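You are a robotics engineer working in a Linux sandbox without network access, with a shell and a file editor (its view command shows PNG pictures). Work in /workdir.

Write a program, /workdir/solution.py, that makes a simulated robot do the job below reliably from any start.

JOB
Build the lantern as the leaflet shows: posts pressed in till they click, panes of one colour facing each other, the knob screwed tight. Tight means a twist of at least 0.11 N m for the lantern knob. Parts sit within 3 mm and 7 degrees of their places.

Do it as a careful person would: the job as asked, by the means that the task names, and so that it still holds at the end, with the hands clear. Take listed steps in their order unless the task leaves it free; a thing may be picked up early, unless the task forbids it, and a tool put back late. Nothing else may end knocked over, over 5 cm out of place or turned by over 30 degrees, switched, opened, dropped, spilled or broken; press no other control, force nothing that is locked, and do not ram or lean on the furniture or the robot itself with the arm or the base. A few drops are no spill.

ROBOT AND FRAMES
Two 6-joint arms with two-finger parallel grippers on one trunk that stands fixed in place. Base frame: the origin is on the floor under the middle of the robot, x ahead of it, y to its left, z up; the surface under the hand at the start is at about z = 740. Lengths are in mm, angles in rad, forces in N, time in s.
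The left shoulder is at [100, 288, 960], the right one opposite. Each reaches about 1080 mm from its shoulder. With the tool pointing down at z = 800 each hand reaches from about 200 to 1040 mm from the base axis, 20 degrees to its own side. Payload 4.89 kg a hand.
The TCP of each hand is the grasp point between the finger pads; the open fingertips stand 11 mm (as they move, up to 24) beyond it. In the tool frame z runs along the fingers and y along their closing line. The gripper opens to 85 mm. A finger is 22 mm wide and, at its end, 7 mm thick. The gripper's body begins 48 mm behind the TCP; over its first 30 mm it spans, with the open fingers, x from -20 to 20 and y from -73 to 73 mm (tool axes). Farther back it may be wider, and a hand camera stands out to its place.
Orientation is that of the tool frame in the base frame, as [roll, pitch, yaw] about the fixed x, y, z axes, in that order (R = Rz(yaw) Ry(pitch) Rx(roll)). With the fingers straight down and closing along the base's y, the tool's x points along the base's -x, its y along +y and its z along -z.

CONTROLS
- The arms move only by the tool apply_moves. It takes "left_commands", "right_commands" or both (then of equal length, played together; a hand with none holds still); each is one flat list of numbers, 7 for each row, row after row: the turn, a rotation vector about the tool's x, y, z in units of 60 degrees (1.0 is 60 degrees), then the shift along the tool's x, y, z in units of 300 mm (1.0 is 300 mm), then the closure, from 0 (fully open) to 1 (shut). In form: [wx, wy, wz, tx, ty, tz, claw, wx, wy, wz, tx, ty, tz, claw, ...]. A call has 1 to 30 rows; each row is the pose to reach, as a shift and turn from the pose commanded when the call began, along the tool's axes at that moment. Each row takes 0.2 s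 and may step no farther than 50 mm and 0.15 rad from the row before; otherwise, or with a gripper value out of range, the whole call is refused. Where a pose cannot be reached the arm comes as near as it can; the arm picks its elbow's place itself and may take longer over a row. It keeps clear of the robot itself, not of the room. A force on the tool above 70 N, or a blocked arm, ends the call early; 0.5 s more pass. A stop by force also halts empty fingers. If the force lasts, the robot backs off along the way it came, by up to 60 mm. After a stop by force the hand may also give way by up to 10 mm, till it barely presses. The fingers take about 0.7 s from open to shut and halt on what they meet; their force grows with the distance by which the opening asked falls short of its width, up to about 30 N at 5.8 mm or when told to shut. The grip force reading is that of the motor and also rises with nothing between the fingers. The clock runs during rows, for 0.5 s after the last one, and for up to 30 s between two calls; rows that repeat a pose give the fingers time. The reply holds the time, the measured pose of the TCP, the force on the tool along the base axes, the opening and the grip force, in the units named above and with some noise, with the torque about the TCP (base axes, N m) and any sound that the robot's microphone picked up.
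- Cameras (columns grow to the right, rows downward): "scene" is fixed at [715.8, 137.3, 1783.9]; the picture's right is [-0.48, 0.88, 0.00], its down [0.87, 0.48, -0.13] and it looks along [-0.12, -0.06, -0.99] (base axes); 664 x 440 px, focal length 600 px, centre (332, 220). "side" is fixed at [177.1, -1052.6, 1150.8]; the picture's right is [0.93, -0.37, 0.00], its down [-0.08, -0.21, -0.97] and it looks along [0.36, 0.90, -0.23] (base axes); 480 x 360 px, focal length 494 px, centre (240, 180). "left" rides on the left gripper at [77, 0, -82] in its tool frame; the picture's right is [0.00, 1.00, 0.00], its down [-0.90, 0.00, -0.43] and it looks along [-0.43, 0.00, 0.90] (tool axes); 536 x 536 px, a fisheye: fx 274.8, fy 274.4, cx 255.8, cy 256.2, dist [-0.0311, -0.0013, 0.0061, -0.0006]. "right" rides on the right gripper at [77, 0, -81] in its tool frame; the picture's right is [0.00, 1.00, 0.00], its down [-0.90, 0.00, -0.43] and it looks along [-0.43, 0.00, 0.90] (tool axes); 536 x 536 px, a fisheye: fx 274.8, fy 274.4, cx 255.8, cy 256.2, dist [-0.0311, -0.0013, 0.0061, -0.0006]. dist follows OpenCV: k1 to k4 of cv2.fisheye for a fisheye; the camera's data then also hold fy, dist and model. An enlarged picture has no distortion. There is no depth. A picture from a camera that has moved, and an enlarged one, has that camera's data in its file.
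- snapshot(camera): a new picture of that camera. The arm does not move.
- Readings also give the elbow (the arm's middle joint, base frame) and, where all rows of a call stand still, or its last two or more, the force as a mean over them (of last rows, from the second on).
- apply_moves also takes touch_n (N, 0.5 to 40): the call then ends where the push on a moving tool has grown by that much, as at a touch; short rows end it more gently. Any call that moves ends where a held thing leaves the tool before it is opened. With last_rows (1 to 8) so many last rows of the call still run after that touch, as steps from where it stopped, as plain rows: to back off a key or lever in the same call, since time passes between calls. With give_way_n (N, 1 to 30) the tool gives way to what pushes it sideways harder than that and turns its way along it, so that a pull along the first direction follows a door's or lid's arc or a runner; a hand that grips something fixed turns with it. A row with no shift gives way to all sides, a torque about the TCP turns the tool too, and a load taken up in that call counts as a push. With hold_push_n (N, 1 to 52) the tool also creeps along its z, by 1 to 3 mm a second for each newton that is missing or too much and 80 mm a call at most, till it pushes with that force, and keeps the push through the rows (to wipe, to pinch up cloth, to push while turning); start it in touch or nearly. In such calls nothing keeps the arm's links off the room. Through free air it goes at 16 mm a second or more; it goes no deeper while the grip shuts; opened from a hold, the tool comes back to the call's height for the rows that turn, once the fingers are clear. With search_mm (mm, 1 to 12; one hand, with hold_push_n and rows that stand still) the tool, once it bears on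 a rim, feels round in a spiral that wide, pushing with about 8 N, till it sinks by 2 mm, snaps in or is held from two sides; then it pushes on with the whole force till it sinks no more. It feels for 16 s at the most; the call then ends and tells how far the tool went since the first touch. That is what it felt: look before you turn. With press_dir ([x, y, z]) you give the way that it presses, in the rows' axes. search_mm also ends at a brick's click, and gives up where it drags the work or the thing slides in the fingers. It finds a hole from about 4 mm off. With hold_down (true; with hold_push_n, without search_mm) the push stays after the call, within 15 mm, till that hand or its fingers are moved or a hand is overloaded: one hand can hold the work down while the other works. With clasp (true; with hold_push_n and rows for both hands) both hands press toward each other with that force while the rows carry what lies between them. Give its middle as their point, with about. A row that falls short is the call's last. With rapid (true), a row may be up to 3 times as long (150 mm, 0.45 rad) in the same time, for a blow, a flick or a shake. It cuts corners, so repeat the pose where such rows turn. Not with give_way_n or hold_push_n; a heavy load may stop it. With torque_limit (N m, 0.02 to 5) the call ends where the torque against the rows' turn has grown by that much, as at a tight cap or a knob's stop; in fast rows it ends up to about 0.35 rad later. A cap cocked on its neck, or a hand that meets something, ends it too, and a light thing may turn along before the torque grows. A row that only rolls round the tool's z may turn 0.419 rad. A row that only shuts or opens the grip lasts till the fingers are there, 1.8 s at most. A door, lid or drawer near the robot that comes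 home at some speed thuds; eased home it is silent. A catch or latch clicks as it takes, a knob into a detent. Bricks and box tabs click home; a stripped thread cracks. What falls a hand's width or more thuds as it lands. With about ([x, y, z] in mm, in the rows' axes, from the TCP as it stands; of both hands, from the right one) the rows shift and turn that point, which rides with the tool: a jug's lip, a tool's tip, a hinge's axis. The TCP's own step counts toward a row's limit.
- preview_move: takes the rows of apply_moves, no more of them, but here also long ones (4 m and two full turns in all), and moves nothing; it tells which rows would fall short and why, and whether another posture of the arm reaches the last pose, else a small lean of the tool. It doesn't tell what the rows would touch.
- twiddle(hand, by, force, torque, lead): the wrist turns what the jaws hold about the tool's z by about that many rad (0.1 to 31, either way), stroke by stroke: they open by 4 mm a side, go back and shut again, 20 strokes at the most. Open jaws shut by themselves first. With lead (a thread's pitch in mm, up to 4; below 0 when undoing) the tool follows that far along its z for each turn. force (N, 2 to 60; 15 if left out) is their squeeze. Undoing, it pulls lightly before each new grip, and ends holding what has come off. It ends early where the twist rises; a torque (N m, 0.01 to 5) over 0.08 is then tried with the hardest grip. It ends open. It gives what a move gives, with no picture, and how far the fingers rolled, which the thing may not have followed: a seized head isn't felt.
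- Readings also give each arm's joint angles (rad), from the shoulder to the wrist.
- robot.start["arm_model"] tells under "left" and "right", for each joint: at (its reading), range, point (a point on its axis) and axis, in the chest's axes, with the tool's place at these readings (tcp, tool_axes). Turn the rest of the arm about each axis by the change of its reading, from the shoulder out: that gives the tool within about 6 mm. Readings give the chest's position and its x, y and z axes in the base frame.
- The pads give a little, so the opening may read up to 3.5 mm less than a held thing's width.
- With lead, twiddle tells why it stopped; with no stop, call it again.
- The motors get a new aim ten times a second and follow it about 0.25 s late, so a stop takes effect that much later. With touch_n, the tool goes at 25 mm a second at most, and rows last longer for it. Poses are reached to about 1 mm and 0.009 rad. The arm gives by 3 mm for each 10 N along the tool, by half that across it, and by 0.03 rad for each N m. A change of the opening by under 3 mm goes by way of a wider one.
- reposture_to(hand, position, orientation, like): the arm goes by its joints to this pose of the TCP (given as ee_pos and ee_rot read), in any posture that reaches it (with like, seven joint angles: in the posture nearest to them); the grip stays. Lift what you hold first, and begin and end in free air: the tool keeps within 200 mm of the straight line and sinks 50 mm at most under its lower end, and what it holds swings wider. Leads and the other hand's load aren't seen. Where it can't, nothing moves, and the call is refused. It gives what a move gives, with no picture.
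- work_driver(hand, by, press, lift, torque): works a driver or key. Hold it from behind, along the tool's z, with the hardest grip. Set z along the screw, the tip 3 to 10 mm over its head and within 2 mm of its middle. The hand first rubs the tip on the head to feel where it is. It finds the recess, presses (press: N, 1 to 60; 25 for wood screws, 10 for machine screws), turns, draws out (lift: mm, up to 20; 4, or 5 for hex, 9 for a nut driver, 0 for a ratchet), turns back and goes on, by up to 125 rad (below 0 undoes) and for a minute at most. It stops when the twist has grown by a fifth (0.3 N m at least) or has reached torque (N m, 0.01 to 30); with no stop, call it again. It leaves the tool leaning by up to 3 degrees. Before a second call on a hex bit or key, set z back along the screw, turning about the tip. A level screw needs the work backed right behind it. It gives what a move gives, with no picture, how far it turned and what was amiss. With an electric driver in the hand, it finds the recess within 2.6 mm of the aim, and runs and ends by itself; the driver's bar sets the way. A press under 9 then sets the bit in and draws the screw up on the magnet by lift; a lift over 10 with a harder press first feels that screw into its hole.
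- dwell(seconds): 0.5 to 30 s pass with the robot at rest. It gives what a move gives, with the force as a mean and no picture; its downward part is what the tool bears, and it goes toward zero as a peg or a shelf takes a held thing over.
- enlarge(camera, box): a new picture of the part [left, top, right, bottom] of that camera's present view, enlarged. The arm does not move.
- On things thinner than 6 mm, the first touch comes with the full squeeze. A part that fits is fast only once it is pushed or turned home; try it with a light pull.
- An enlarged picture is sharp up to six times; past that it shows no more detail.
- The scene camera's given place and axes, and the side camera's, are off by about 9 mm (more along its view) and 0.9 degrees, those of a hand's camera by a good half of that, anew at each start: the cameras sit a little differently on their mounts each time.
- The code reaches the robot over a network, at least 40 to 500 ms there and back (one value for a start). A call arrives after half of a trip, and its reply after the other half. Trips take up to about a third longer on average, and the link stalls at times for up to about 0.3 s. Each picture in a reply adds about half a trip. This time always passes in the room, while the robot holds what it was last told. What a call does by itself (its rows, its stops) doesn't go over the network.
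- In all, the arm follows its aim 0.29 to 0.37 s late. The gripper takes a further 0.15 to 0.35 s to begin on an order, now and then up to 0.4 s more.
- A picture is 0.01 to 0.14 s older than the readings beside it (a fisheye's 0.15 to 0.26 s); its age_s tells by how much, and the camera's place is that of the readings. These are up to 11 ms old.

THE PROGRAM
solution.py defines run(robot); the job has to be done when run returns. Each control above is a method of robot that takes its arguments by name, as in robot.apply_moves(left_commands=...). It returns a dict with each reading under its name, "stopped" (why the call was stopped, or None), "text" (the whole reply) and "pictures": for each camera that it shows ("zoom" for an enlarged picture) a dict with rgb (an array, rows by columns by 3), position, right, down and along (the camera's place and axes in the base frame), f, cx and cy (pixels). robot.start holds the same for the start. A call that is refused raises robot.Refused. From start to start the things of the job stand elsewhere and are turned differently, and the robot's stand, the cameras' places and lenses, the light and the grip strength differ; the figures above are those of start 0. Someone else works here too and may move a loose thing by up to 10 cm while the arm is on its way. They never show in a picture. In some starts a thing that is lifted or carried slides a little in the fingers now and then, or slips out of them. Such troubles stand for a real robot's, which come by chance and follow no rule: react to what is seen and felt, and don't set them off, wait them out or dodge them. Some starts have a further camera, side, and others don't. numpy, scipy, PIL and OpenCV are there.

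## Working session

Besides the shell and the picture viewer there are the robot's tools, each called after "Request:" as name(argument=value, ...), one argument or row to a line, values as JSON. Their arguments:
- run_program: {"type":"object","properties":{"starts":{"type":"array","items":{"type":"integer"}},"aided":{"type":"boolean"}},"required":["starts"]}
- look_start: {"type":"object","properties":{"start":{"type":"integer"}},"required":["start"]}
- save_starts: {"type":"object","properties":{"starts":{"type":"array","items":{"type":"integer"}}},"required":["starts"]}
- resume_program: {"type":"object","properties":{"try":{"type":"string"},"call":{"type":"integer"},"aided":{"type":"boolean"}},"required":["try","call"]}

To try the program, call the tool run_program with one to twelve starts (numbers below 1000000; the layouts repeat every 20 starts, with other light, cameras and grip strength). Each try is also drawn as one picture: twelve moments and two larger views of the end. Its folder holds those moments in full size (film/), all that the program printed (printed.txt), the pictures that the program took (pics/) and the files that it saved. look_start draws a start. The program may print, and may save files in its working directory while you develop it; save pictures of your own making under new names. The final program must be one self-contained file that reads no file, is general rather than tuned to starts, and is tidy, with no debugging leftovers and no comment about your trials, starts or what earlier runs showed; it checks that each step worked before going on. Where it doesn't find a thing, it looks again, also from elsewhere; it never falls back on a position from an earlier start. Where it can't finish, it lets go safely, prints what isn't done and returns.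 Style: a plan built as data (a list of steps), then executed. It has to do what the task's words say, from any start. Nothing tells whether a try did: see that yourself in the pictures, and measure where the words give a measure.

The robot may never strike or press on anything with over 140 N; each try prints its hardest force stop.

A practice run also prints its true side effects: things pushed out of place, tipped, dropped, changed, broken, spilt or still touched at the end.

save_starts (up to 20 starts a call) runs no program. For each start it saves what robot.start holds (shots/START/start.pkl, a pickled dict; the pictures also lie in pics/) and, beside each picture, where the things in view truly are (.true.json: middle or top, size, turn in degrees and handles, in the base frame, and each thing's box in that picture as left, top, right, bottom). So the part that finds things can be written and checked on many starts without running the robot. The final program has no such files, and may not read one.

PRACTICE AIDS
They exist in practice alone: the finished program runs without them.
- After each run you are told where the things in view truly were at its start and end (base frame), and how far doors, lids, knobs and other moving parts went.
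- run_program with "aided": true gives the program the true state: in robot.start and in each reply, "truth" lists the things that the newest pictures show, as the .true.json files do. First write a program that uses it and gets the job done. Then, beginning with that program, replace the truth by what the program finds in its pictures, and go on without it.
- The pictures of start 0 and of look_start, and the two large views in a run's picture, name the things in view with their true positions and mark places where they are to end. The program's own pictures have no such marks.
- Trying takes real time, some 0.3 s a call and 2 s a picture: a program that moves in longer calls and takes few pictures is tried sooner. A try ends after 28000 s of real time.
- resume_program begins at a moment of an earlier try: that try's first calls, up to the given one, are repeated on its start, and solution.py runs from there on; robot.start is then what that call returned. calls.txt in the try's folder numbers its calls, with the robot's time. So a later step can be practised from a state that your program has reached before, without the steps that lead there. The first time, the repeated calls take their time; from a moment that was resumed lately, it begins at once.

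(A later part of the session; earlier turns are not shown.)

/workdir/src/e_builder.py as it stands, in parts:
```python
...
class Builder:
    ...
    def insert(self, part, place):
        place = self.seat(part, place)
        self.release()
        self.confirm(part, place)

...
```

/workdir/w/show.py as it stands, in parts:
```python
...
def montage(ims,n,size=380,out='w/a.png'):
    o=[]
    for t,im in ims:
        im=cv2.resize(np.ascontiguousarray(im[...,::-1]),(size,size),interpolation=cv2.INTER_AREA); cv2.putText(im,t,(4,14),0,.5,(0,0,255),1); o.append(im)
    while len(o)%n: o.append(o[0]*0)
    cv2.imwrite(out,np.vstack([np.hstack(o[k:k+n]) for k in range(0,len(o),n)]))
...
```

Request:
run_program(
  starts=[96,97,98,99,100,101,102,103,104,105,106,107],
)

```text
start 96: the program ran to its end; ended at 702 s after 366 calls; force stops 0; side effects: none; picture: runs/032_start96/film.png
truly, at the start (base frame, mm): lantern base middle [736.0, -7.0, 755.0], turned -41.0 degrees; candle dish middle [467.0, 25.0, 748.0], turned -38.0 degrees; beeswax candle middle [560.0, -81.0, 769.0], turned 147.0 degrees; orange pane middle [549.0, 220.0, 794.0], turned -79.0 degrees; orange pane middle [640.0, 238.0, 794.0], turned -79.0 degrees; green pane middle [595.0, 229.0, 794.0], turned -79.0 degrees; green pane middle [685.0, 247.0, 794.0], turned -79.0 degrees; lantern frame middle [758.0, -244.0, 746.0], turned -110.0 degrees; lantern hood middle [573.0, -183.0, 769.0], turned 122.0 degrees; lantern post middle [599.0, 125.0, 806.0], turned -90.0 degrees; lantern post middle [645.0, 125.0, 806.0], turned -90.0 degrees; lantern post middle [691.0, 125.0, 806.0], turned -90.0 degrees; lantern post middle [737.0, 125.0, 806.0], turned -90.0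 degrees; lantern knob middle [453.0, -170.0, 754.0], turned -85.0 degrees; pane holder middle [617.0, 234.0, 752.0], turned 11.0 degrees; post holder middle [668.0, 125.0, 748.0], turned 0.0 degrees
truly, at the end (base frame, mm): lantern base middle [734.0, -7.0, 755.0], turned -41.0 degrees; candle dish middle [734.0, -7.0, 774.0], turned -9.0 degrees; beeswax candle middle [733.0, -8.0, 799.0], turned 115.0 degrees; orange pane middle [770.0, -39.0, 815.0], turned 49.0 degrees; orange pane middle [698.0, 25.0, 815.0], turned 49.0 degrees; green pane middle [702.0, -43.0, 815.0], turned -41.0 degrees; green pane middle [765.0, 29.0, 815.0], turned -42.0 degrees; lantern frame middle [734.0, -7.0, 873.0], turned -41.0 degrees; lantern hood middle [734.0, -7.0, 900.0], turned 137.0 degrees; lantern post middle [738.0, -75.0, 816.0], turned -41.0 degrees; lantern post middle [801.0, -2.0, 816.0], turned -41.0 degrees; lantern post middle [666.0, -12.0, 816.0], turned -41.0 degrees; lantern post middle [729.0, 61.0, 816.0], turned -41.0 degrees; lantern knob middle [734.0, -7.0, 933.0], turned -54.0 degrees; carousel vane middle [538.0, -423.0, 763.0], turned 90.0 degrees; carousel vane middle [586.0, -423.0, 763.0], turned 90.0 degrees
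The knob is tight at 0.18 N m.
The lantern is built.

start 97: the program ran to its end; ended at 778 s after 352 calls; force stops 0; side effects: none; picture: runs/032_start97/film.png
truly, at the start (base frame, mm): lantern base middle [628.0, -55.0, 755.0], turned -92.0 degrees; candle dish middle [814.0, -93.0, 748.0], turned -125.0 degrees; beeswax candle middle [518.0, 102.0, 769.0], turned -99.0 degrees; orange pane middle [635.0, 207.0, 794.0], turned -72.0 degrees; orange pane middle [722.0, 235.0, 794.0], turned -72.0 degrees; green pane middle [678.0, 221.0, 794.0], turned -72.0 degrees; green pane middle [766.0, 249.0, 794.0], turned -72.0 degrees; lantern frame middle [744.0, -280.0, 746.0], turned 65.0 degrees; lantern hood middle [473.0, -71.0, 769.0], turned -7.0 degrees; lantern post middle [630.0, 79.0, 806.0], turned -98.0 degrees; lantern post middle [676.0, 72.0, 806.0], turned -98.0 degrees; lantern post middle [721.0, 66.0, 806.0], turned -98.0 degrees; lantern post middle [767.0, 59.0, 806.0], turned -98.0 degrees; lantern knob middle [465.0, -351.0, 754.0], turned 66.0 degrees; pane holder middle [700.0, 228.0, 752.0], turned 18.0 degrees; post holder middle [699.0, 69.0, 748.0], turned -8.0 degrees
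truly, at the end (base frame, mm): lantern base middle [625.0, -57.0, 755.0], turned -92.0 degrees; candle dish middle [625.0, -56.0, 774.0], turned -126.0 degrees; beeswax candle middle [624.0, -57.0, 799.0], turned -122.0 degrees; orange pane middle [674.0, -58.0, 815.0], turned -92.0 degrees; orange pane middle [578.0, -55.0, 815.0], turned -92.0 degrees; green pane middle [623.0, -104.0, 815.0], turned -2.0 degrees; green pane middle [626.0, -8.0, 815.0], turned -2.0 degrees; lantern frame middle [625.0, -56.0, 873.0], turned 87.0 degrees; lantern hood middle [625.0, -56.0, 900.0], turned -4.0 degrees; lantern post middle [671.0, -107.0, 816.0], turned -92.0 degrees; lantern post middle [675.0, -11.0, 816.0], turned -93.0 degrees; lantern post middle [575.0, -103.0, 816.0], turned -92.0 degrees; lantern post middle [579.0, -7.0, 816.0], turned -93.0 degrees; lantern knob middle [625.0, -56.0, 933.0], turned 64.0 degrees; carousel vane middle [538.0, -473.0, 763.0], turned 90.0 degrees; carousel vane middle [586.0, -473.0, 763.0], turned 90.0 degrees
lay the frame on the posts: the frame is not between the fingers
The knob is tight at 0.16 N m.
The lantern is built.

start 98: the program ran to its end; ended at 917 s after 369 calls; force stops 0; side effects: none; picture: runs/032_start98/film.png
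truly, at the start (base frame, mm): lantern base middle [343.0, -87.0, 755.0], turned -4.0 degrees; candle dish middle [402.0, 145.0, 748.0], turned -47.0 degrees; beeswax candle middle [305.0, -213.0, 769.0], turned 133.0 degrees; orange pane middle [501.0, 182.0, 794.0], turned -68.0 degrees; orange pane middle [586.0, 217.0, 794.0], turned -68.0 degrees; green pane middle [544.0, 199.0, 794.0], turned -68.0 degrees; green pane middle [629.0, 234.0, 794.0], turned -68.0 degrees; lantern frame middle [681.0, -306.0, 746.0], turned -167.0 degrees; lantern hood middle [371.0, -338.0, 769.0], turned 33.0 degrees; lantern post middle [471.0, -7.0, 806.0], turned -114.0 degrees; lantern post middle [513.0, -26.0, 806.0], turned -114.0 degrees; lantern post middle [555.0, -45.0, 806.0], turned -114.0 degrees; lantern post middle [597.0, -64.0, 806.0], turned -114.0 degrees; lantern knob middle [486.0, -139.0, 754.0], turned -112.0 degrees; pane holder middle [565.0, 208.0, 752.0], turned 22.0 degrees; post holder middle [534.0, -36.0, 748.0], turned -24.0 degrees
truly, at the end (base frame, mm): lantern base middle [342.0, -88.0, 755.0], turned -5.0 degrees; candle dish middle [341.0, -88.0, 774.0], turned -72.0 degrees; beeswax candle middle [341.0, -88.0, 799.0], turned 108.0 degrees; orange pane middle [390.0, -92.0, 815.0], turned -95.0 degrees; orange pane middle [294.0, -84.0, 815.0], turned -95.0 degrees; green pane middle [338.0, -135.0, 815.0], turned -5.0 degrees; green pane middle [346.0, -40.0, 815.0], turned -5.0 degrees; lantern frame middle [342.0, -88.0, 873.0], turned 174.0 degrees; lantern hood middle [342.0, -88.0, 900.0], turned -7.0 degrees; lantern post middle [386.0, -140.0, 816.0], turned -95.0 degrees; lantern post middle [394.0, -44.0, 816.0], turned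 -95.0 degrees; lantern post middle [290.0, -132.0, 816.0], turned -95.0 degrees; lantern post middle [298.0, -36.0, 816.0], turned -94.0 degrees; lantern knob middle [342.0, -88.0, 933.0], turned -159.0 degrees; carousel vane middle [484.0, -473.0, 763.0], turned 90.0 degrees; carousel vane middle [436.0, -473.0, 763.0], turned 90.0 degrees
lay the frame on the posts: the frame slipped out of the fingers
lay the frame on the posts: the frame slipped out of the fingers
The knob is tight at 0.29 N m.
The lantern is built.

start 99: the program ran to its end; ended at 1250 s after 636 calls; force stops 0; side effects: none; picture: runs/032_start99/film.png
truly, at the start (base frame, mm): lantern base middle [481.0, 7.0, 755.0], turned -85.0 degrees; candle dish middle [647.0, 22.0, 748.0], turned 136.0 degrees; beeswax candle middle [343.0, 112.0, 769.0], turned -14.0 degrees; orange pane middle [448.0, 286.0, 794.0], turned -98.0 degrees; orange pane middle [539.0, 273.0, 794.0], turned -98.0 degrees; green pane middle [493.0, 280.0, 794.0], turned -98.0 degrees; green pane middle [584.0, 267.0, 794.0], turned -98.0 degrees; lantern frame middle [551.0, -286.0, 746.0], turned 171.0 degrees; lantern hood middle [342.0, -301.0, 769.0], turned 12.0 degrees; lantern post middle [443.0, 122.0, 806.0], turned -80.0 degrees; lantern post middle [489.0, 129.0, 806.0], turned -80.0 degrees; lantern post middle [534.0, 137.0, 806.0], turned -80.0 degrees; lantern post middle [579.0, 145.0, 806.0], turned -80.0 degrees; lantern knob middle [499.0, -133.0, 754.0], turned -120.0 degrees; lantern leaflet middle [806.0, -25.0, 873.0], turned -90.0 degrees; post holder middle [511.0, 133.0, 748.0], turned 10.0 degrees
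truly, at the end (base frame, mm): lantern base middle [481.0, 9.0, 755.0], turned -84.0 degrees; candle dish middle [480.0, 9.0, 774.0], turned 121.0 degrees; beeswax candle middle [479.0, 8.0, 799.0], turned -29.0 degrees; orange pane middle [528.0, 14.0, 815.0], turned 96.0 degrees; orange pane middle [433.0, 5.0, 815.0], turned 96.0 degrees; green pane middle [485.0, -39.0, 815.0], turned -174.0 degrees; green pane middle [476.0, 56.0, 815.0], turned -175.0 degrees; lantern frame middle [481.0, 8.0, 873.0], turned -174.0 degrees; lantern hood middle [482.0, 8.0, 900.0], turned 5.0 degrees; lantern post middle [533.0, -34.0, 816.0], turned -84.0 degrees; lantern post middle [600.0, 47.0, 748.0], turned 13.0 degrees; lantern post middle [428.0, 52.0, 816.0], turned 6.0 degrees; lantern post middle [437.0, -44.0, 816.0], turned -84.0 degrees; lantern knob middle [482.0, 8.0, 933.0], turned -174.0 degrees; carousel vane middle [484.0, -423.0, 763.0], turned 90.0 degrees; carousel vane middle [436.0, -423.0, 763.0], turned 90.0 degrees
press in the second post: the post does not sit in its place
press in the fourth post: the post is not in sight
press in the fourth post: the post is not in sight
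press in the fourth post: the post is not in sight
The knob is tight at 0.17 N m.
The lantern is built.

start 100: the program ran to its end; ended at 879 s after 363 calls; force stops 0; side effects: none; picture: runs/032_start100/film.png
truly, at the start (base frame, mm): lantern base middle [663.0, 15.0, 755.0], turned -5.0 degrees; candle dish middle [485.0, 212.0, 748.0], turned -102.0 degrees; beeswax candle middle [478.0, 70.0, 769.0], turned -143.0 degrees; orange pane middle [602.0, 303.0, 794.0], turned -77.0 degrees; orange pane middle [691.0, 324.0, 794.0], turned -77.0 degrees; green pane middle [646.0, 314.0, 794.0], turned -77.0 degrees; green pane middle [736.0, 335.0, 794.0], turned -77.0 degrees; lantern frame middle [648.0, -160.0, 746.0], turned -25.0 degrees; lantern hood middle [482.0, -75.0, 769.0], turned 62.0 degrees; lantern post middle [612.0, 152.0, 806.0], turned -82.0 degrees; lantern post middle [658.0, 158.0, 806.0], turned -82.0 degrees; lantern post middle [703.0, 165.0, 806.0], turned -82.0 degrees; lantern post middle [749.0, 171.0, 806.0], turned -82.0 degrees; lantern knob middle [731.0, -291.0, 754.0], turned 136.0 degrees; pane holder middle [669.0, 319.0, 752.0], turned 13.0 degrees; carousel vane middle [538.0, -373.0, 763.0], turned 90.0 degrees
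truly, at the end (base frame, mm): lantern base middle [663.0, 16.0, 755.0], turned -6.0 degrees; candle dish middle [663.0, 16.0, 774.0], turned -87.0 degrees; beeswax candle middle [662.0, 16.0, 799.0], turned -129.0 degrees; orange pane middle [711.0, 11.0, 815.0], turned -96.0 degrees; orange pane middle [616.0, 22.0, 815.0], turned -96.0 degrees; green pane middle [658.0, -31.0, 815.0], turned -6.0 degrees; green pane middle [668.0, 63.0, 815.0], turned -6.0 degrees; lantern frame middle [663.0, 16.0, 873.0], turned -97.0 degrees; lantern hood middle [663.0, 16.0, 900.0], turned 82.0 degrees; lantern post middle [706.0, -37.0, 816.0], turned -96.0 degrees; lantern post middle [716.0, 58.0, 816.0], turned -96.0 degrees; lantern post middle [610.0, -27.0, 816.0], turned -96.0 degrees; lantern post middle [621.0, 69.0, 816.0], turned -96.0 degrees; lantern knob middle [663.0, 16.0, 933.0], turned 168.0 degrees; carousel vane middle [538.0, -373.0, 763.0], turned 90.0 degrees; carousel vane middle [586.0, -373.0, 763.0], turned 90.0 degrees
The knob is tight at 0.20 N m.
The lantern is built.

start 101: the program ran to its end; ended at 830 s after 361 calls; force stops 0; side effects: none; picture: runs/032_start101/film.png
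truly, at the start (base frame, mm): lantern base middle [598.0, 111.0, 755.0], turned 77.0 degrees; candle dish middle [741.0, 114.0, 748.0], turned 38.0 degrees; beeswax candle middle [466.0, 155.0, 769.0], turned -125.0 degrees; orange pane middle [545.0, 396.0, 794.0], turned -104.0 degrees; orange pane middle [634.0, 374.0, 794.0], turned -104.0 degrees; green pane middle [589.0, 385.0, 794.0], turned -104.0 degrees; green pane middle [679.0, 363.0, 794.0], turned -104.0 degrees; lantern frame middle [751.0, -125.0, 746.0], turned 69.0 degrees; lantern hood middle [496.0, -81.0, 769.0], turned -120.0 degrees; lantern post middle [508.0, 257.0, 806.0], turned -99.0 degrees; lantern post middle [554.0, 250.0, 806.0], turned -99.0 degrees; lantern post middle [599.0, 242.0, 806.0], turned -99.0 degrees; lantern post middle [645.0, 235.0, 806.0], turned -99.0 degrees; lantern knob middle [486.0, -216.0, 754.0], turned -50.0 degrees; pane holder middle [612.0, 380.0, 752.0], turned -14.0 degrees; post holder middle [577.0, 246.0, 748.0], turned -9.0 degrees
truly, at the end (base frame, mm): lantern base middle [598.0, 111.0, 755.0], turned 77.0 degrees; candle dish middle [598.0, 111.0, 774.0], turned 25.0 degrees; beeswax candle middle [598.0, 110.0, 799.0], turned -113.0 degrees; orange pane middle [645.0, 100.0, 815.0], turned -102.0 degrees; orange pane middle [551.0, 122.0, 815.0], turned 77.0 degrees; green pane middle [587.0, 64.0, 815.0], turned 167.0 degrees; green pane middle [608.0, 158.0, 815.0], turned 167.0 degrees; lantern frame middle [598.0, 111.0, 873.0], turned 77.0 degrees; lantern hood middle [598.0, 111.0, 900.0], turned -105.0 degrees; lantern post middle [635.0, 53.0, 816.0], turned -103.0 degrees; lantern post middle [656.0, 147.0, 816.0], turned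 -103.0 degrees; lantern post middle [541.0, 74.0, 816.0], turned -103.0 degrees; lantern post middle [562.0, 168.0, 816.0], turned -103.0 degrees; lantern knob middle [598.0, 111.0, 933.0], turned -84.0 degrees; carousel vane middle [538.0, -323.0, 763.0], turned 90.0 degrees; carousel vane middle [586.0, -323.0, 763.0], turned 90.0 degrees
stand the candle in the dish: the candle slipped out of the fingers
The knob is tight at 0.25 N m.
The lantern is built.

start 102: the program ran to its end; ended at 740 s after 371 calls; force stops 0; side effects: none; picture: runs/032_start102/film.png
truly, at the start (base frame, mm): lantern base middle [668.0, 35.0, 755.0], turned -81.0 degrees; candle dish middle [804.0, 66.0, 748.0], turned 45.0 degrees; beeswax candle middle [515.0, 170.0, 769.0], turned 65.0 degrees; orange pane middle [610.0, 309.0, 794.0], turned -74.0 degrees; orange pane middle [699.0, 335.0, 794.0], turned -74.0 degrees; green pane middle [654.0, 322.0, 794.0], turned -74.0 degrees; green pane middle [743.0, 348.0, 794.0], turned -74.0 degrees; lantern frame middle [752.0, -195.0, 746.0], turned -116.0 degrees; lantern hood middle [537.0, -122.0, 769.0], turned 86.0 degrees; lantern post middle [664.0, 163.0, 806.0], turned -96.0 degrees; lantern post middle [710.0, 159.0, 806.0], turned -96.0 degrees; lantern post middle [756.0, 154.0, 806.0], turned -96.0 degrees; lantern post middle [801.0, 149.0, 806.0], turned -96.0 degrees; lantern knob middle [557.0, 33.0, 754.0], turned -3.0 degrees; pane holder middle [677.0, 329.0, 752.0], turned 16.0 degrees; carousel vane middle [538.0, -373.0, 763.0], turned 90.0 degrees
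truly, at the end (base frame, mm): lantern base middle [668.0, 34.0, 755.0], turned -84.0 degrees; candle dish middle [668.0, 35.0, 774.0], turned 13.0 degrees; beeswax candle middle [667.0, 35.0, 799.0], turned 91.0 degrees; orange pane middle [716.0, 40.0, 815.0], turned -84.0 degrees; orange pane middle [621.0, 29.0, 815.0], turned -84.0 degrees; green pane middle [673.0, -14.0, 815.0], turned 6.0 degrees; green pane middle [663.0, 82.0, 815.0], turned 6.0 degrees; lantern frame middle [668.0, 34.0, 873.0], turned -85.0 degrees; lantern hood middle [668.0, 34.0, 900.0], turned 94.0 degrees; lantern post middle [721.0, -8.0, 816.0], turned -84.0 degrees; lantern post middle [711.0, 87.0, 816.0], turned -84.0 degrees; lantern post middle [626.0, -18.0, 816.0], turned -85.0 degrees; lantern post middle [616.0, 77.0, 816.0], turned -84.0 degrees; lantern knob middle [668.0, 34.0, 933.0], turned 23.0 degrees; carousel vane middle [538.0, -373.0, 763.0], turned 90.0 degrees; carousel vane middle [586.0, -373.0, 763.0], turned 90.0 degrees
lay the frame on the posts: the frame slipped out of the fingers
lay the frame on the posts: the frame slipped out of the fingers
The knob is tight at 0.18 N m.
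The lantern is built.

start 103: the program ran to its end; ended at 784 s after 332 calls; force stops 0; side effects: none; picture: runs/032_start103/film.png
truly, at the start (base frame, mm): lantern base middle [729.0, 74.0, 755.0], turned 25.0 degrees; candle dish middle [564.0, 122.0, 748.0], turned -12.0 degrees; beeswax candle middle [484.0, 169.0, 769.0], turned 112.0 degrees; orange pane middle [597.0, 326.0, 794.0], turned -54.0 degrees; orange pane middle [672.0, 380.0, 794.0], turned -54.0 degrees; green pane middle [634.0, 353.0, 794.0], turned -54.0 degrees; green pane middle [709.0, 406.0, 794.0], turned -54.0 degrees; lantern frame middle [669.0, -185.0, 746.0], turned 98.0 degrees; lantern hood middle [496.0, -24.0, 769.0], turned -15.0 degrees; lantern post middle [599.0, 234.0, 806.0], turned -90.0 degrees; lantern post middle [645.0, 234.0, 806.0], turned -90.0 degrees; lantern post middle [691.0, 234.0, 806.0], turned -90.0 degrees; lantern post middle [737.0, 234.0, 806.0], turned -90.0 degrees; lantern knob middle [497.0, -178.0, 754.0], turned 142.0 degrees; pane holder middle [653.0, 366.0, 752.0], turned 36.0 degrees; carousel vane middle [586.0, -323.0, 763.0], turned 90.0 degrees
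truly, at the end (base frame, mm): lantern base middle [729.0, 74.0, 755.0], turned 25.0 degrees; candle dish middle [729.0, 74.0, 774.0], turned 33.0 degrees; beeswax candle middle [729.0, 74.0, 799.0], turned 156.0 degrees; orange pane middle [686.0, 54.0, 815.0], turned -65.0 degrees; orange pane middle [773.0, 94.0, 815.0], turned -65.0 degrees; green pane middle [750.0, 31.0, 815.0], turned 25.0 degrees; green pane middle [708.0, 118.0, 815.0], turned 25.0 degrees; lantern frame middle [729.0, 74.0, 873.0], turned -155.0 degrees; lantern hood middle [729.0, 74.0, 900.0], turned 23.0 degrees; lantern post middle [793.0, 51.0, 816.0], turned -65.0 degrees; lantern post middle [752.0, 138.0, 816.0], turned -65.0 degrees; lantern post middle [706.0, 11.0, 816.0], turned -65.0 degrees; lantern post middle [665.0, 98.0, 816.0], turned -65.0 degrees; lantern knob middle [729.0, 74.0, 933.0], turned -174.0 degrees; carousel vane middle [538.0, -323.0, 763.0], turned 90.0 degrees; carousel vane middle [586.0, -323.0, 763.0], turned 90.0 degrees
The knob is tight at 0.18 N m.
The lantern is built.

start 104: the program ran to its end; ended at 735 s after 354 calls; force stops 0; side effects: none; picture: runs/032_start104/film.png
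truly, at the start (base frame, mm): lantern base middle [690.0, -14.0, 755.0], turned 24.0 degrees; candle dish middle [462.0, 166.0, 748.0], turned -145.0 degrees; beeswax candle middle [445.0, -170.0, 769.0], turned 143.0 degrees; orange pane middle [566.0, 220.0, 794.0], turned -53.0 degrees; orange pane middle [640.0, 276.0, 794.0], turned -53.0 degrees; green pane middle [603.0, 248.0, 794.0], turned -53.0 degrees; green pane middle [677.0, 303.0, 794.0], turned -53.0 degrees; lantern frame middle [719.0, -234.0, 746.0], turned 85.0 degrees; lantern hood middle [561.0, -196.0, 769.0], turned 53.0 degrees; lantern post middle [549.0, 125.0, 806.0], turned -90.0 degrees; lantern post middle [595.0, 125.0, 806.0], turned -90.0 degrees; lantern post middle [641.0, 125.0, 806.0], turned -90.0 degrees; lantern post middle [687.0, 125.0, 806.0], turned -90.0 degrees; lantern knob middle [466.0, 50.0, 754.0], turned -153.0 degrees; pane holder middle [621.0, 262.0, 752.0], turned 37.0 degrees; post holder middle [618.0, 125.0, 748.0], turned 0.0 degrees
truly, at the end (base frame, mm): lantern base middle [689.0, -13.0, 755.0], turned 24.0 degrees; candle dish middle [689.0, -13.0, 774.0], turned -142.0 degrees; beeswax candle middle [689.0, -13.0, 799.0], turned 147.0 degrees; orange pane middle [733.0, 7.0, 815.0], turned -66.0 degrees; orange pane middle [645.0, -31.0, 815.0], turned -66.0 degrees; green pane middle [708.0, -57.0, 815.0], turned 24.0 degrees; green pane middle [670.0, 31.0, 815.0], turned 24.0 degrees; lantern frame middle [689.0, -13.0, 873.0], turned 113.0 degrees; lantern hood middle [689.0, -13.0, 900.0], turned 22.0 degrees; lantern post middle [753.0, -37.0, 816.0], turned -66.0 degrees; lantern post middle [714.0, 51.0, 816.0], turned -66.0 degrees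; lantern post middle [665.0, -76.0, 816.0], turned -66.0 degrees; lantern post middle [626.0, 12.0, 816.0], turned -156.0 degrees; lantern knob middle [689.0, -13.0, 933.0], turned -151.0 degrees; carousel vane middle [488.0, -423.0, 763.0], turned 90.0 degrees; carousel vane middle [536.0, -423.0, 763.0], turned 90.0 degrees
The knob is tight at 0.22 N m.
The lantern is built.

start 105: the program ran to its end; ended at 792 s after 376 calls; force stops 0; side effects: none; picture: runs/032_start105/film.png
truly, at the start (base frame, mm): lantern base middle [627.0, 36.0, 755.0], turned 56.0 degrees; candle dish middle [385.0, 124.0, 748.0], turned -89.0 degrees; beeswax candle middle [407.0, -282.0, 769.0], turned -101.0 degrees; orange pane middle [383.0, 317.0, 794.0], turned -90.0 degrees; orange pane middle [475.0, 318.0, 794.0], turned -90.0 degrees; green pane middle [429.0, 318.0, 794.0], turned -90.0 degrees; green pane middle [521.0, 318.0, 794.0], turned -90.0 degrees; lantern frame middle [632.0, -232.0, 746.0], turned 87.0 degrees; lantern hood middle [476.0, -128.0, 769.0], turned -121.0 degrees; lantern post middle [551.0, 201.0, 806.0], turned -97.0 degrees; lantern post middle [597.0, 195.0, 806.0], turned -97.0 degrees; lantern post middle [643.0, 190.0, 806.0], turned -97.0 degrees; lantern post middle [688.0, 184.0, 806.0], turned -97.0 degrees; lantern knob middle [575.0, -99.0, 754.0], turned -33.0 degrees; pane holder middle [452.0, 318.0, 752.0], turned 0.0 degrees; post holder middle [620.0, 193.0, 748.0], turned -7.0 degrees
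truly, at the end (base frame, mm): lantern base middle [627.0, 37.0, 755.0], turned 55.0 degrees; candle dish middle [627.0, 37.0, 774.0], turned -90.0 degrees; beeswax candle middle [627.0, 37.0, 799.0], turned -46.0 degrees; orange pane middle [588.0, 64.0, 815.0], turned 56.0 degrees; orange pane middle [667.0, 10.0, 815.0], turned 55.0 degrees; green pane middle [600.0, -2.0, 815.0], turned -35.0 degrees; green pane middle [655.0, 77.0, 815.0], turned -35.0 degrees; lantern frame middle [627.0, 38.0, 873.0], turned 145.0 degrees; lantern hood middle [627.0, 38.0, 900.0], turned -126.0 degrees; lantern post middle [640.0, -30.0, 816.0], turned -124.0 degrees; lantern post middle [694.0, 49.0, 816.0], turned -125.0 degrees; lantern post middle [561.0, 25.0, 816.0], turned -125.0 degrees; lantern post middle [615.0, 104.0, 816.0], turned -125.0 degrees; lantern knob middle [627.0, 38.0, 933.0], turned -84.0 degrees; carousel vane middle [486.0, -373.0, 763.0], turned 90.0 degrees; carousel vane middle [438.0, -373.0, 763.0], turned 90.0 degrees
set the dish into the ring: the dish is not between the fingers
The knob is tight at 0.16 N m.
The lantern is built.

start 106: the program ran to its end; ended at 746 s after 363 calls; force stops 0; side effects: none; picture: runs/032_start106/film.png
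truly, at the start (base frame, mm): lantern base middle [654.0, -55.0, 755.0], turned -177.0 degrees; candle dish middle [595.0, -212.0, 748.0], turned -81.0 degrees; beeswax candle middle [380.0, 206.0, 769.0], turned -133.0 degrees; orange pane middle [515.0, 229.0, 794.0], turned -87.0 degrees; orange pane middle [607.0, 234.0, 794.0], turned -87.0 degrees; green pane middle [561.0, 232.0, 794.0], turned -87.0 degrees; green pane middle [652.0, 237.0, 794.0], turned -87.0 degrees; lantern frame middle [496.0, -28.0, 746.0], turned -172.0 degrees; lantern hood middle [455.0, -202.0, 769.0], turned 118.0 degrees; lantern post middle [403.0, 108.0, 806.0], turned -80.0 degrees; lantern post middle [448.0, 116.0, 806.0], turned -80.0 degrees; lantern post middle [494.0, 123.0, 806.0], turned -80.0 degrees; lantern post middle [539.0, 131.0, 806.0], turned -80.0 degrees; lantern knob middle [341.0, -281.0, 754.0], turned -68.0 degrees; pane holder middle [584.0, 233.0, 752.0], turned 3.0 degrees; lantern leaflet middle [861.0, -133.0, 873.0], turned -90.0 degrees
truly, at the end (base frame, mm): lantern base middle [653.0, -55.0, 755.0], turned -177.0 degrees; candle dish middle [652.0, -55.0, 774.0], turned -77.0 degrees; beeswax candle middle [653.0, -55.0, 799.0], turned -150.0 degrees; orange pane middle [605.0, -57.0, 815.0], turned -87.0 degrees; orange pane middle [700.0, -52.0, 815.0], turned -87.0 degrees; green pane middle [655.0, -103.0, 815.0], turned 3.0 degrees; green pane middle [650.0, -6.0, 815.0], turned 3.0 degrees; lantern frame middle [653.0, -55.0, 873.0], turned -178.0 degrees; lantern hood middle [653.0, -55.0, 900.0], turned 91.0 degrees; lantern post middle [703.0, -100.0, 816.0], turned -87.0 degrees; lantern post middle [698.0, -5.0, 816.0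], turned -87.0 degrees; lantern post middle [607.0, -105.0, 816.0], turned -87.0 degrees; lantern post middle [602.0, -9.0, 816.0], turned -177.0 degrees; lantern knob middle [653.0, -55.0, 933.0], turned -87.0 degrees; carousel vane middle [486.0, -423.0, 763.0], turned 90.0 degrees; carousel vane middle [438.0, -423.0, 763.0], turned 90.0 degrees
The knob is tight at 0.18 N m.
The lantern is built.

start 107: the program ran to its end; ended at 829 s after 366 calls; force stops 0; side effects: none; picture: runs/032_start107/film.png
truly, at the start (base frame, mm): lantern base middle [339.0, 250.0, 755.0], turned 96.0 degrees; candle dish middle [530.0, -56.0, 748.0], turned 59.0 degrees; beeswax candle middle [374.0, -62.0, 769.0], turned -47.0 degrees; orange pane middle [476.0, 218.0, 794.0], turned -80.0 degrees; orange pane middle [566.0, 235.0, 794.0], turned -80.0 degrees; green pane middle [521.0, 227.0, 794.0], turned -80.0 degrees; green pane middle [611.0, 243.0, 794.0], turned -80.0 degrees; lantern frame middle [617.0, -223.0, 746.0], turned 166.0 degrees; lantern hood middle [367.0, -174.0, 769.0], turned -61.0 degrees; lantern post middle [505.0, 70.0, 806.0], turned -74.0 degrees; lantern post middle [549.0, 83.0, 806.0], turned -74.0 degrees; lantern post middle [593.0, 96.0, 806.0], turned -74.0 degrees; lantern post middle [637.0, 109.0, 806.0], turned -74.0 degrees; lantern knob middle [477.0, -248.0, 754.0], turned 29.0 degrees; pane holder middle [544.0, 231.0, 752.0], turned 10.0 degrees; post holder middle [571.0, 90.0, 748.0], turned 16.0 degrees
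truly, at the end (base frame, mm): lantern base middle [338.0, 250.0, 755.0], turned 96.0 degrees; candle dish middle [338.0, 250.0, 774.0], turned 85.0 degrees; beeswax candle middle [338.0, 249.0, 799.0], turned -1.0 degrees; orange pane middle [386.0, 254.0, 815.0], turned -83.0 degrees; orange pane middle [291.0, 244.0, 815.0], turned -84.0 degrees; green pane middle [343.0, 202.0, 815.0], turned 6.0 degrees; green pane middle [333.0, 297.0, 815.0], turned 6.0 degrees; lantern frame middle [338.0, 250.0, 873.0], turned -174.0 degrees; lantern hood middle [338.0, 250.0, 900.0], turned 5.0 degrees; lantern post middle [391.0, 207.0, 816.0], turned -84.0 degrees; lantern post middle [381.0, 303.0, 816.0], turned -84.0 degrees; lantern post middle [296.0, 197.0, 816.0], turned -84.0 degrees; lantern post middle [285.0, 292.0, 816.0], turned -84.0 degrees; lantern knob middle [338.0, 250.0, 933.0], turned 54.0 degrees; carousel vane middle [484.0, -423.0, 763.0], turned 90.0 degrees; carousel vane middle [436.0, -423.0, 763.0], turned 90.0 degrees
The knob is tight at 0.21 N m.
The lantern is built.
```

View /workdir/runs/032_start99/film.png

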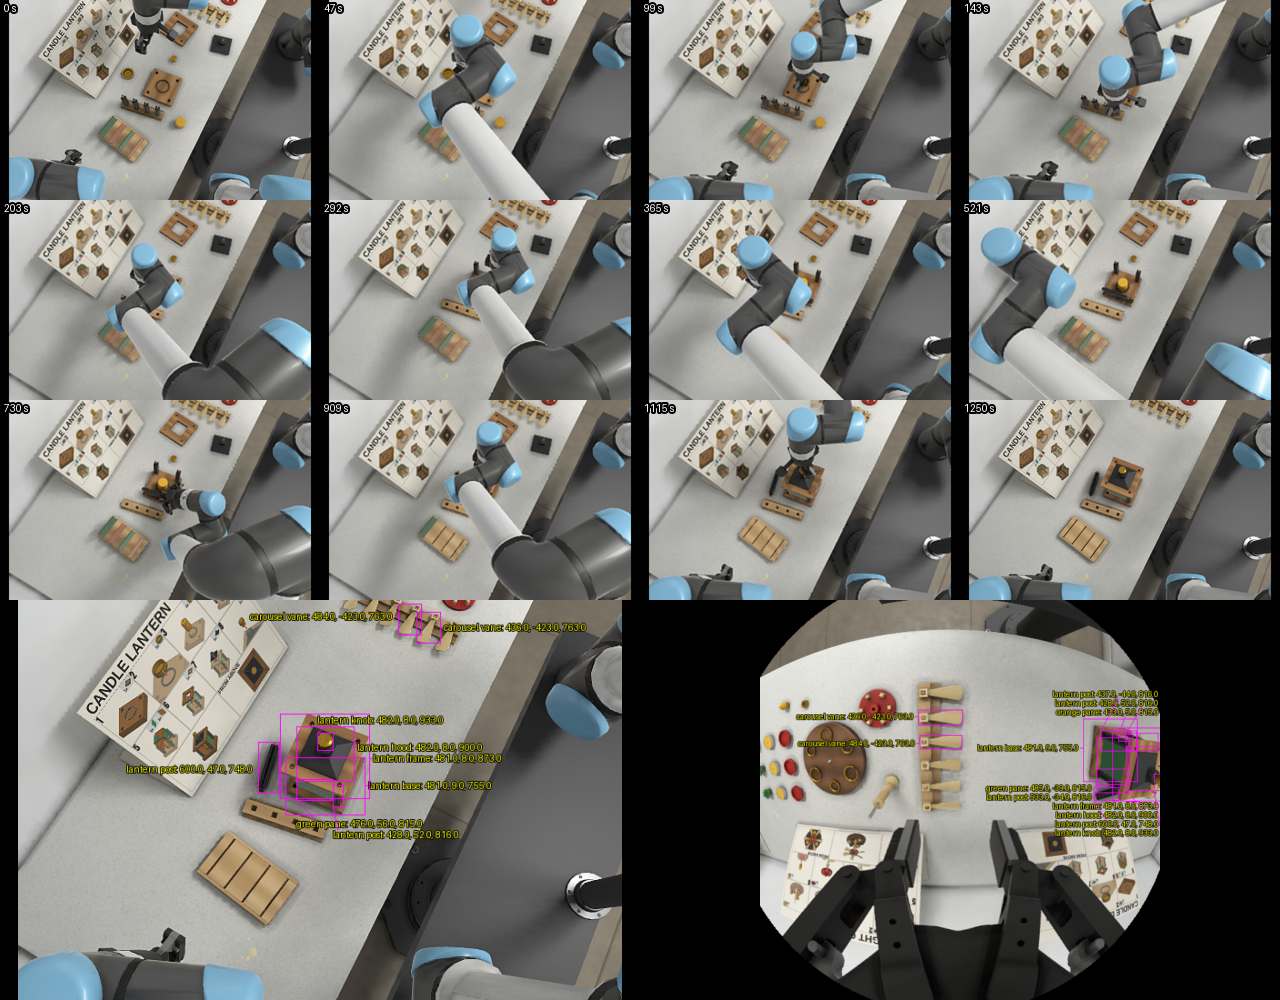

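```bash
cd /workdir; ls runs/032_start99/pics | grep png | tr '\n' ' ' | cut -c1-3500; echo; cat w/show.py; cat w/devtail.py
```

```text
000_left.png 000_right.png 000_scene.png 000_side.png 003_right.png 004_right.png 007_zoom.png 009_zoom.png 012_zoom.png 013_zoom.png 015_zoom.png 018_zoom.png 019_zoom.png 023_zoom.png 024_zoom.png 026_zoom.png 029_zoom.png 031_zoom.png 034_zoom.png 035_zoom.png 037_left.png 040_left.png 044_right.png 046_right.png 047_right.png 050_zoom.png 052_zoom.png 058_zoom.png 062_zoom.png 063_zoom.png 070_zoom.png 071_zoom.png 074_zoom.png 079_zoom.png 083_zoom.png 084_zoom.png 091_zoom.png 092_zoom.png 094_zoom.png 099_zoom.png 100_zoom.png 104_zoom.png 105_zoom.png 112_zoom.png 113_zoom.png 117_zoom.png 118_zoom.png 123_zoom.png 126_zoom.png 127_zoom.png 133_zoom.png 138_zoom.png 144_zoom.png 145_zoom.png 146_zoom.png 150_zoom.png 151_zoom.png 156_zoom.png 159_zoom.png 160_zoom.png 166_zoom.png 170_zoom.png 176_zoom.png 177_zoom.png 178_zoom.png 180_zoom.png 185_zoom.png 188_zoom.png 189_zoom.png 196_zoom.png 197_zoom.png 198_zoom.png 200_left.png 202_left.png 206_right.png 208_right.png 210_right.png 212_right.png 216_left.png 217_left.png 219_left.png 220_left.png 222_left.png 223_left.png 225_left.png 226_left.png 230_right.png 231_right.png 233_right.png 236_zoom.png 238_zoom.png 241_zoom.png 242_zoom.png 244_zoom.png 248_zoom.png 250_zoom.png 252_zoom.png 254_zoom.png 257_zoom.png 259_zoom.png 261_zoom.png 263_zoom.png 265_zoom.png 267_zoom.png 270_zoom.png 272_zoom.png 273_zoom.png 275_zoom.png 276_zoom.png 278_left.png 280_left.png 284_right.png 286_right.png 288_right.png 290_right.png 293_left.png 295_left.png 298_left.png 299_left.png 301_left.png 302_left.png 305_right.png 307_right.png 310_zoom.png 311_zoom.png 313_zoom.png 316_zoom.png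 317_zoom.png 319_zoom.png 320_zoom.png 324_zoom.png 325_zoom.png 327_zoom.png 329_zoom.png 331_zoom.png 333_zoom.png 336_zoom.png 338_zoom.png 340_zoom.png 342_zoom.png 343_zoom.png 345_zoom.png 347_zoom.png 349_zoom.png 352_zoom.png 354_zoom.png 356_zoom.png 358_zoom.png 360_zoom.png 361_zoom.png 363_zoom.png 365_zoom.png 368_left.png 370_left.png 373_right.png 375_right.png 378_zoom.png 380_zoom.png 381_zoom.png 383_zoom.png 386_zoom.png 388_left.png 390_left.png 393_right.png 395_right.png 397_right.png 399_right.png 402_left.png 403_left.png 406_left.png 408_zoom.png 410_zoom.png 412_zoom.png 413_zoom.png 415_zoom.png 416_zoom.png 420_zoom.png 421_zoom.png 423_zoom.png 424_zoom.png 426_zoom.png 428_zoom.png 431_zoom.png 433_zoom.png 435_zoom.png 437_zoom.png 439_zoom.png 441_zoom.png 443_zoom.png 445_zoom.png 447_zoom.png 448_zoom.png 455_zoom.png 456_zoom.png 459_zoom.png 460_zoom.png 467_zoom.png 468_zoom.png 470_zoom.png 471_zoom.png 476_zoom.png 479_zoom.png 480_zoom.png 486_zoom.png 487_zoom.png 488_zoom.png 490_zoom.png 491_zoom.png 493_zoom.png 494_zoom.png 498_zoom.png 499_zoom.png 504_zoom.png 505_zoom.png 511_zoom.png 512_zoom.png 513_zoom.png 515_zoom.png 516_zoom.png 518_zoom.png 519_zoom.png 523_zoom.png 524_zoom.png 529_zoom.png 530_zoom.png 536_zoom.png 537_zoom.png 539_zoom.png 540_zoom.png 542_zoom.png 543_zoom.png 547_zoom.png 548_zoom.png 551_zoom.png 552_zoom.png 559_zoom.png 560_zoom.png 562_zoom.png 563_zoom.png 565_zoom.png 566_zoom.png 570_zoom.png 571_zoom.png 574_zoom.png 580_zoom.png 581_zoom.png 585_zoom.png 586_zoom.png 590_zoom.png 591_zoom.png 594_zoom.png 596_zoom.png 602_zoom.png 603_zoom.png 605_zoom.png 609_zoom.png 612_zoom.png 613_zoom.png 620_zoom.png 621_zoom.png 623_zoom.png 624_zoom.png 626_zoom.png 627_zoom.png 631_zoom.png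 632_zoom.png 635_zoom.png 636

import sys,pickle,cv2,numpy as np
def montage(ims,n,size=380,out='w/a.png'):
    o=[]
    for t,im in ims:
        im=cv2.resize(np.ascontiguousarray(im[...,::-1]),(size,size),interpolation=cv2.INTER_AREA); cv2.putText(im,t,(4,14),0,.5,(0,0,255),1); o.append(im)
    while len(o)%n: o.append(o[0]*0)
    cv2.imwrite(out,np.vstack([np.hstack(o[k:k+n]) for k in range(0,len(o),n)]))
def load(run):
    D=pickle.load(open(f'runs/{run}/views.pkl','rb'))
    for v in D['views']: v['pic']['rgb']=cv2.imdecode(v['pic']['rgb'],1)
    return D
if __name__=='__main__':
    V=load(sys.argv[1])['views']
    if len(sys.argv)<3: print([(i,v['tag']) for i,v in enumerate(V)])
    else: montage([(f"{i} {V[int(i)]['tag']}",V[int(i)]['pic']['rgb']) for i in sys.argv[4:]],int(sys.argv[2]),int(sys.argv[3]))


# ==== development tail
import pickle, time, traceback, sys
_run=run
def run(robot):
    LOG=open('log.txt','w'); OUT=[]; S={'T':robot.start.get('truth') or [],'t':0,'n':0,'B':None}
    np.set_printoptions(precision=2,suppress=True,linewidth=200)
    def log(*a): print(*a,file=LOG,flush=True)
    G=Builder.__init__.__globals__
    def P(p): return f"[{p.p[0]:.1f} {p.p[1]:.1f} {p.p[2]:.1f} y{np.degrees(p.yaw):.1f}]"
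    def rel(h): return f"[{h.p[0]:.2f} {h.p[1]:.2f} {h.p[2]:.1f} r{np.degrees(turn_of(h.R@pointing_down(0))).round(1)}]"
    def tr(name,p):
        c=[t for t in S['T'] if t['name'].endswith(name) or name in t['name'] and name=='post holder']
        if not c: return ''
        t=min(c,key=lambda t:apart(t['centre'],p.p))
        return f"true({t['centre'][0]-p.p[0]:+.1f} {t['centre'][1]-p.p[1]:+.1f} {t['foot_top_z'][0]-p.p[2]:+.1f} y{np.degrees(nearest(np.radians(t['yaw'])-p.yaw,QUARTER)):+.1f} t{t['tilt']})"
    class Proxy:
        start=robot.start; Refused=robot.Refused
        def __getattr__(s,k):
            def f(**a):
                r=getattr(robot,k)(**a); S['n']+=1; S['t']=r.get('t',S['t'])
                T=r.get('truth')
                if T: S['T']=T+[u for u in S['T'] if u['name'] not in {t['name'] for t in T}]
                x=[l[:130] for l in r.get('text','').split('\n') if l and not l.startswith(('left_','right_','chest','t:','left j','right j','stops so far'))]
                x=[l[:100] for l in x]; x=[('touch' if 'as much as was asked' in l else l) for l in x]
                if x and k not in('enlarge','snapshot'):
                    h=S['B'].hand; log(f'      #{S["n"]} {S["t"]} {k}',r.get(h.side+'_ee_pos'),'F',r.get(h.side+'_wrist_force'),'w',r.get(h.side+'_gripper_width'),x)
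                return r
            return f
    def wrap(cls,name,after):
        old=getattr(cls,name)
        def new(self,*a,**k):
            r=old(self,*a,**k); after(self,r,*a); return r
        setattr(cls,name,new)
    oi=Builder.__init__
    def init(self,r): S['B']=self; oi(self,r)
    Builder.__init__=init
    def onlook(h,view,*a):
        pic=dict(view.lens); pic['rgb']=cv2.imencode('.png',pic['rgb'],[cv2.IMWRITE_PNG_COMPRESSION,1])[1]; B=S['B']
        t=lambda p:None if p is None else (p.p.copy(),p.R.copy())
        OUT.append(dict(side=h.side,tag=sys._getframe(2).f_code.co_name,pic=pic,camera=t(view.camera),tool=t(h.tool),width=h.width,white=h.white,truth=S['T'],
            base=t(B.base),built=[(p.name,t(q)) for p,q in B.built],load=h.load and h.load.name,hold=t(h.hold),call=S['n'],fits=[]))
    wrap(Hand,'look',onlook)
    of=G['fit']
    def fit2(sights,guess,*a,**k):
        p,q=of(sights,guess,*a,**k); S['q']=q; S['fit']=p
        if OUT: OUT[-1]['fits'].append(((guess.p,guess.R),(p.p,p.R),q))
        return p,q
    G['fit']=fit2
    oa=G['adjust']
    def adj2(*a):
        x,q=oa(*a); S['aq']=q; return x,q
    G['adjust']=adj2
    def bestq(): return max([f[2] for f in OUT[-1]['fits']] or [0])
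    V=lambda: f'v{len(OUT)-1} q{bestq():.2f}'
    wrap(Builder,'find_base',lambda B,r:log('  base',V(),P(B.base),tr('base',B.base)))
    wrap(Builder,'calibrate',lambda B,r,h:log('  calib',h.side,h.correction.p,np.degrees(turn_of(h.correction.R)),'q%.2f'%S['aq'],P(B.base),tr('base',B.base)))
    wrap(Builder,'survey',lambda B,r,*a:log('  survey',f'v{len(OUT)-1}',*[f'\n     {p.name} {P(v[0])} {tr(p.name,v[0])}' if v else f'\n     {p.name} NONE' for p,v in B.sightings.items()]))
    wrap(Builder,'hover_over',lambda B,r,p,g:log('  look',B.hand.side,V(),*((P(r[0]),tr(p.name,r[0])) if r else ('MISS',P(g)))))
    wrap(Builder,'take',lambda B,r,p:log('  took',V(),P(B.hand.source),'w',B.hand.width,'hold',rel(B.hand.hold)))
    wrap(Builder,'measure_hold',lambda B,r:B.hand.load.seen_edge_on or log('  hold',V(),rel(B.hand.hold),tr(B.hand.load.name,B.hand.tool*B.hand.hold)))
    wrap(Builder,'measure_lantern',lambda B,r:log('  lantern',V(),P(B.base),'moved %.1f'%r,tr('base',B.base),'' if not(B.hand.load and B.hand.load.seen_edge_on) else '\n  hold '+V()+' '+rel(B.hand.hold)+' '+tr(B.hand.load.name,B.hand.tool*B.hand.hold)))
    wrap(Builder,'work_in',lambda B,r,pl,*a:log('  lowered',r,((B.hand.tool*B.hand.hold).p-pl.p).round(1),tr(B.hand.load.name,pl)))
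    wrap(Builder,'confirm',lambda B,r,p,pl:log('  confirm',V(),(S['fit'].p-(B.base*pl).p)[:2].round(1),tr(p.name,B.base*pl)))
    def fall(part,p):
        c=[t for t in S['T'] if t['name'].endswith(part.name)]; m=p(part.middle)
        t=min(c,key=lambda t:np.linalg.norm(t['centre']-m)) if c else None
        return f"{m.round()} t{np.degrees(p.tilt):.0f}"+(f" true({(t['centre']-m).round()} t{t['tilt']})" if t else '')
    osf=G['search_fallen']
    def sf(views,part,centre,radius,known):
        F=osf(views,part,centre,radius,known); K=[]; OUT[-1]["fallen"]=(part.name,centre,radius,known)
        for p,q in F:
            if q>.15 and all(apart(p(part.middle),o(part.middle))>28 for o,_ in K): K.append((p,q))
        log(f'    search r{radius} v{len(OUT)-1}',*[f'| q{q:.2f} {fall(part,p)}' for p,q in K if p.tilt>.09 or not part.rack or part is not POST][:3]); return F
    G['search_fallen']=sf
    ocarry=Rescue.carry
    def carry(R,pick,target):
        log(f'    carry #{S["n"]} cost {pick.cost:.1f} open {pick.opening} tip {pick.tip:.2f} at {pick.hold.inverse()([0,0,PAD]).round()} tool {P(pick.entering)} lean {np.pi-pick.entering.tilt:.2f} -> {P(target)} tilt {target.tilt:.2f} tool {P(target*pick.hold.inverse())}')
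        ocarry(R,pick,target)
    Rescue.carry=carry
    wrap(Rescue,"drag",lambda R,r,by:log("    dragged",by.round()))
    wrap(Rescue,"measure_rack",lambda R,r:log("    rack q%.2f"%S["q"],P(R.builder.racks[R.part.rack]),tr(R.part.rack.name,R.builder.racks[R.part.rack])))
    wrap(Rescue,'run',lambda R,r:log('    rescue over #',S['n']))
    def ontwist(h,r):
        x=robot.dwell(seconds=0.5); S['n']+=1
        log('      twist %.3f'%r,'wrist %.2f'%h.wrist,h.tool.p,'F',x[h.side+'_wrist_force'],'w',h.width,h.sounds)
    wrap(Hand,'twist',ontwist)
    op=Hand.play
    def play(h,poses,**o):
        op(h,poses,**o)
        if 'hold_push_n' in o: log('      wiggled to',h.tool.p)
    Hand.play=play
    ot=robot.twiddle
    def tw(s,**a):
        r=ot(**a); S['n']+=1; h=S['B'].hand
        log(f'      #{S["n"]} twiddle',r.get(h.side+'_ee_pos'),r.get(h.side+'_ee_rot'),'T',r.get(h.side+'_ft_torque'),'w',r.get(h.side+'_gripper_width'),r.get('fingers rolled'),[l for l in r['text'].split('\n') if l and not l.startswith(('left_','right_','chest','t:','left j','right j','stops so far'))])
        return r
    Proxy.twiddle=tw
    oc=G['carry_out']
    def co(B,title,*a):
        log(f'{title} (#{S["n"]} t={S["t"]})'); return oc(B,title,*a)
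    G['carry_out']=co
    G['print']=lambda *a,**k:(log('!!',*a),sys.stdout.write(' '.join(map(str,a))+'\n')) if not k else __builtins__['print'](*a,**k) if isinstance(__builtins__,dict) else __builtins__.print(*a,**k)
    try: _run(Proxy())
    finally: pickle.dump(dict(views=OUT),open('views.pkl','wb'))
```

```bash
cd /workdir; cat > w/pics.py <<'E'
import sys,glob,cv2
sys.path.insert(0,'w')
from show import montage
run=sys.argv[1]
montage([(i,cv2.imread(glob.glob(f'runs/{run}/pics/{int(i):03d}_*.png')[0])[...,::-1]) for i in sys.argv[4:]],int(sys.argv[2]),int(sys.argv[3]))
E
python3 w/pics.py 032_start99 4 380 118 123 126 127 133 138 144 145 146 151 156 159 160 166 170 176; sed -n '118,200p' runs/032_start99/calls.txt | awk '{printf "%s:%s:%s ", $1,$2,substr($4,1,3)}'
```

```text
118:218.6:app 119:218.7:enl 120:218.8:enl 121:218.9:enl 122:220.3:app 123:221.2:app 124:223.6:app 125:223.6:enl 126:223.7:enl 127:225.2:app 128:230.3:app 129:232.6:app 130:232.7:enl 131:234.0:app 132:239.3:app 133:239.4:enl 134:239.7:enl 135:240.7:app 136:243.0:app 137:244.6:app 138:245.9:app 139:246.0:enl 140:252.2:app 141:253.5:app 142:254.8:app 143:254.8:enl 144:260.9:app 145:262.2:app 146:263.5:app 147:267.2:app 148:267.3:enl 149:267.4:enl 150:267.5:enl 151:270.1:app 152:270.2:enl 153:271.8:app 154:276.7:app 155:278.8:app 156:278.9:enl 157:280.5:app 158:286.8:app 159:286.9:enl 160:287.1:enl 161:288.1:app 162:290.4:app 163:292.1:app 164:294.1:app 165:297.8:app 166:297.9:enl 167:297.9:enl 168:298.1:enl 169:300.9:app 170:300.9:sna 171:304.1:app 172:304.1:sna 173:306.5:app 174:310.0:app 175:310.1:sna 176:313.3:app 177:313.3:sna 178:318.6:app 179:318.6:sna 180:322.0:app 181:322.1:sna 182:324.9:app 183:327.8:app 184:327.8:sna 185:327.9:sna 186:331.3:app 187:331.4:sna 188:331.5:sna 189:337.4:app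 190:337.5:sna 191:337.6:sna 192:340.6:app 193:340.6:sna 194:340.8:sna 195:343.3:app 196:346.4:app 197:346.5:sna 198:346.6:sna 199:349.6:app 200:349.6:sna 
```

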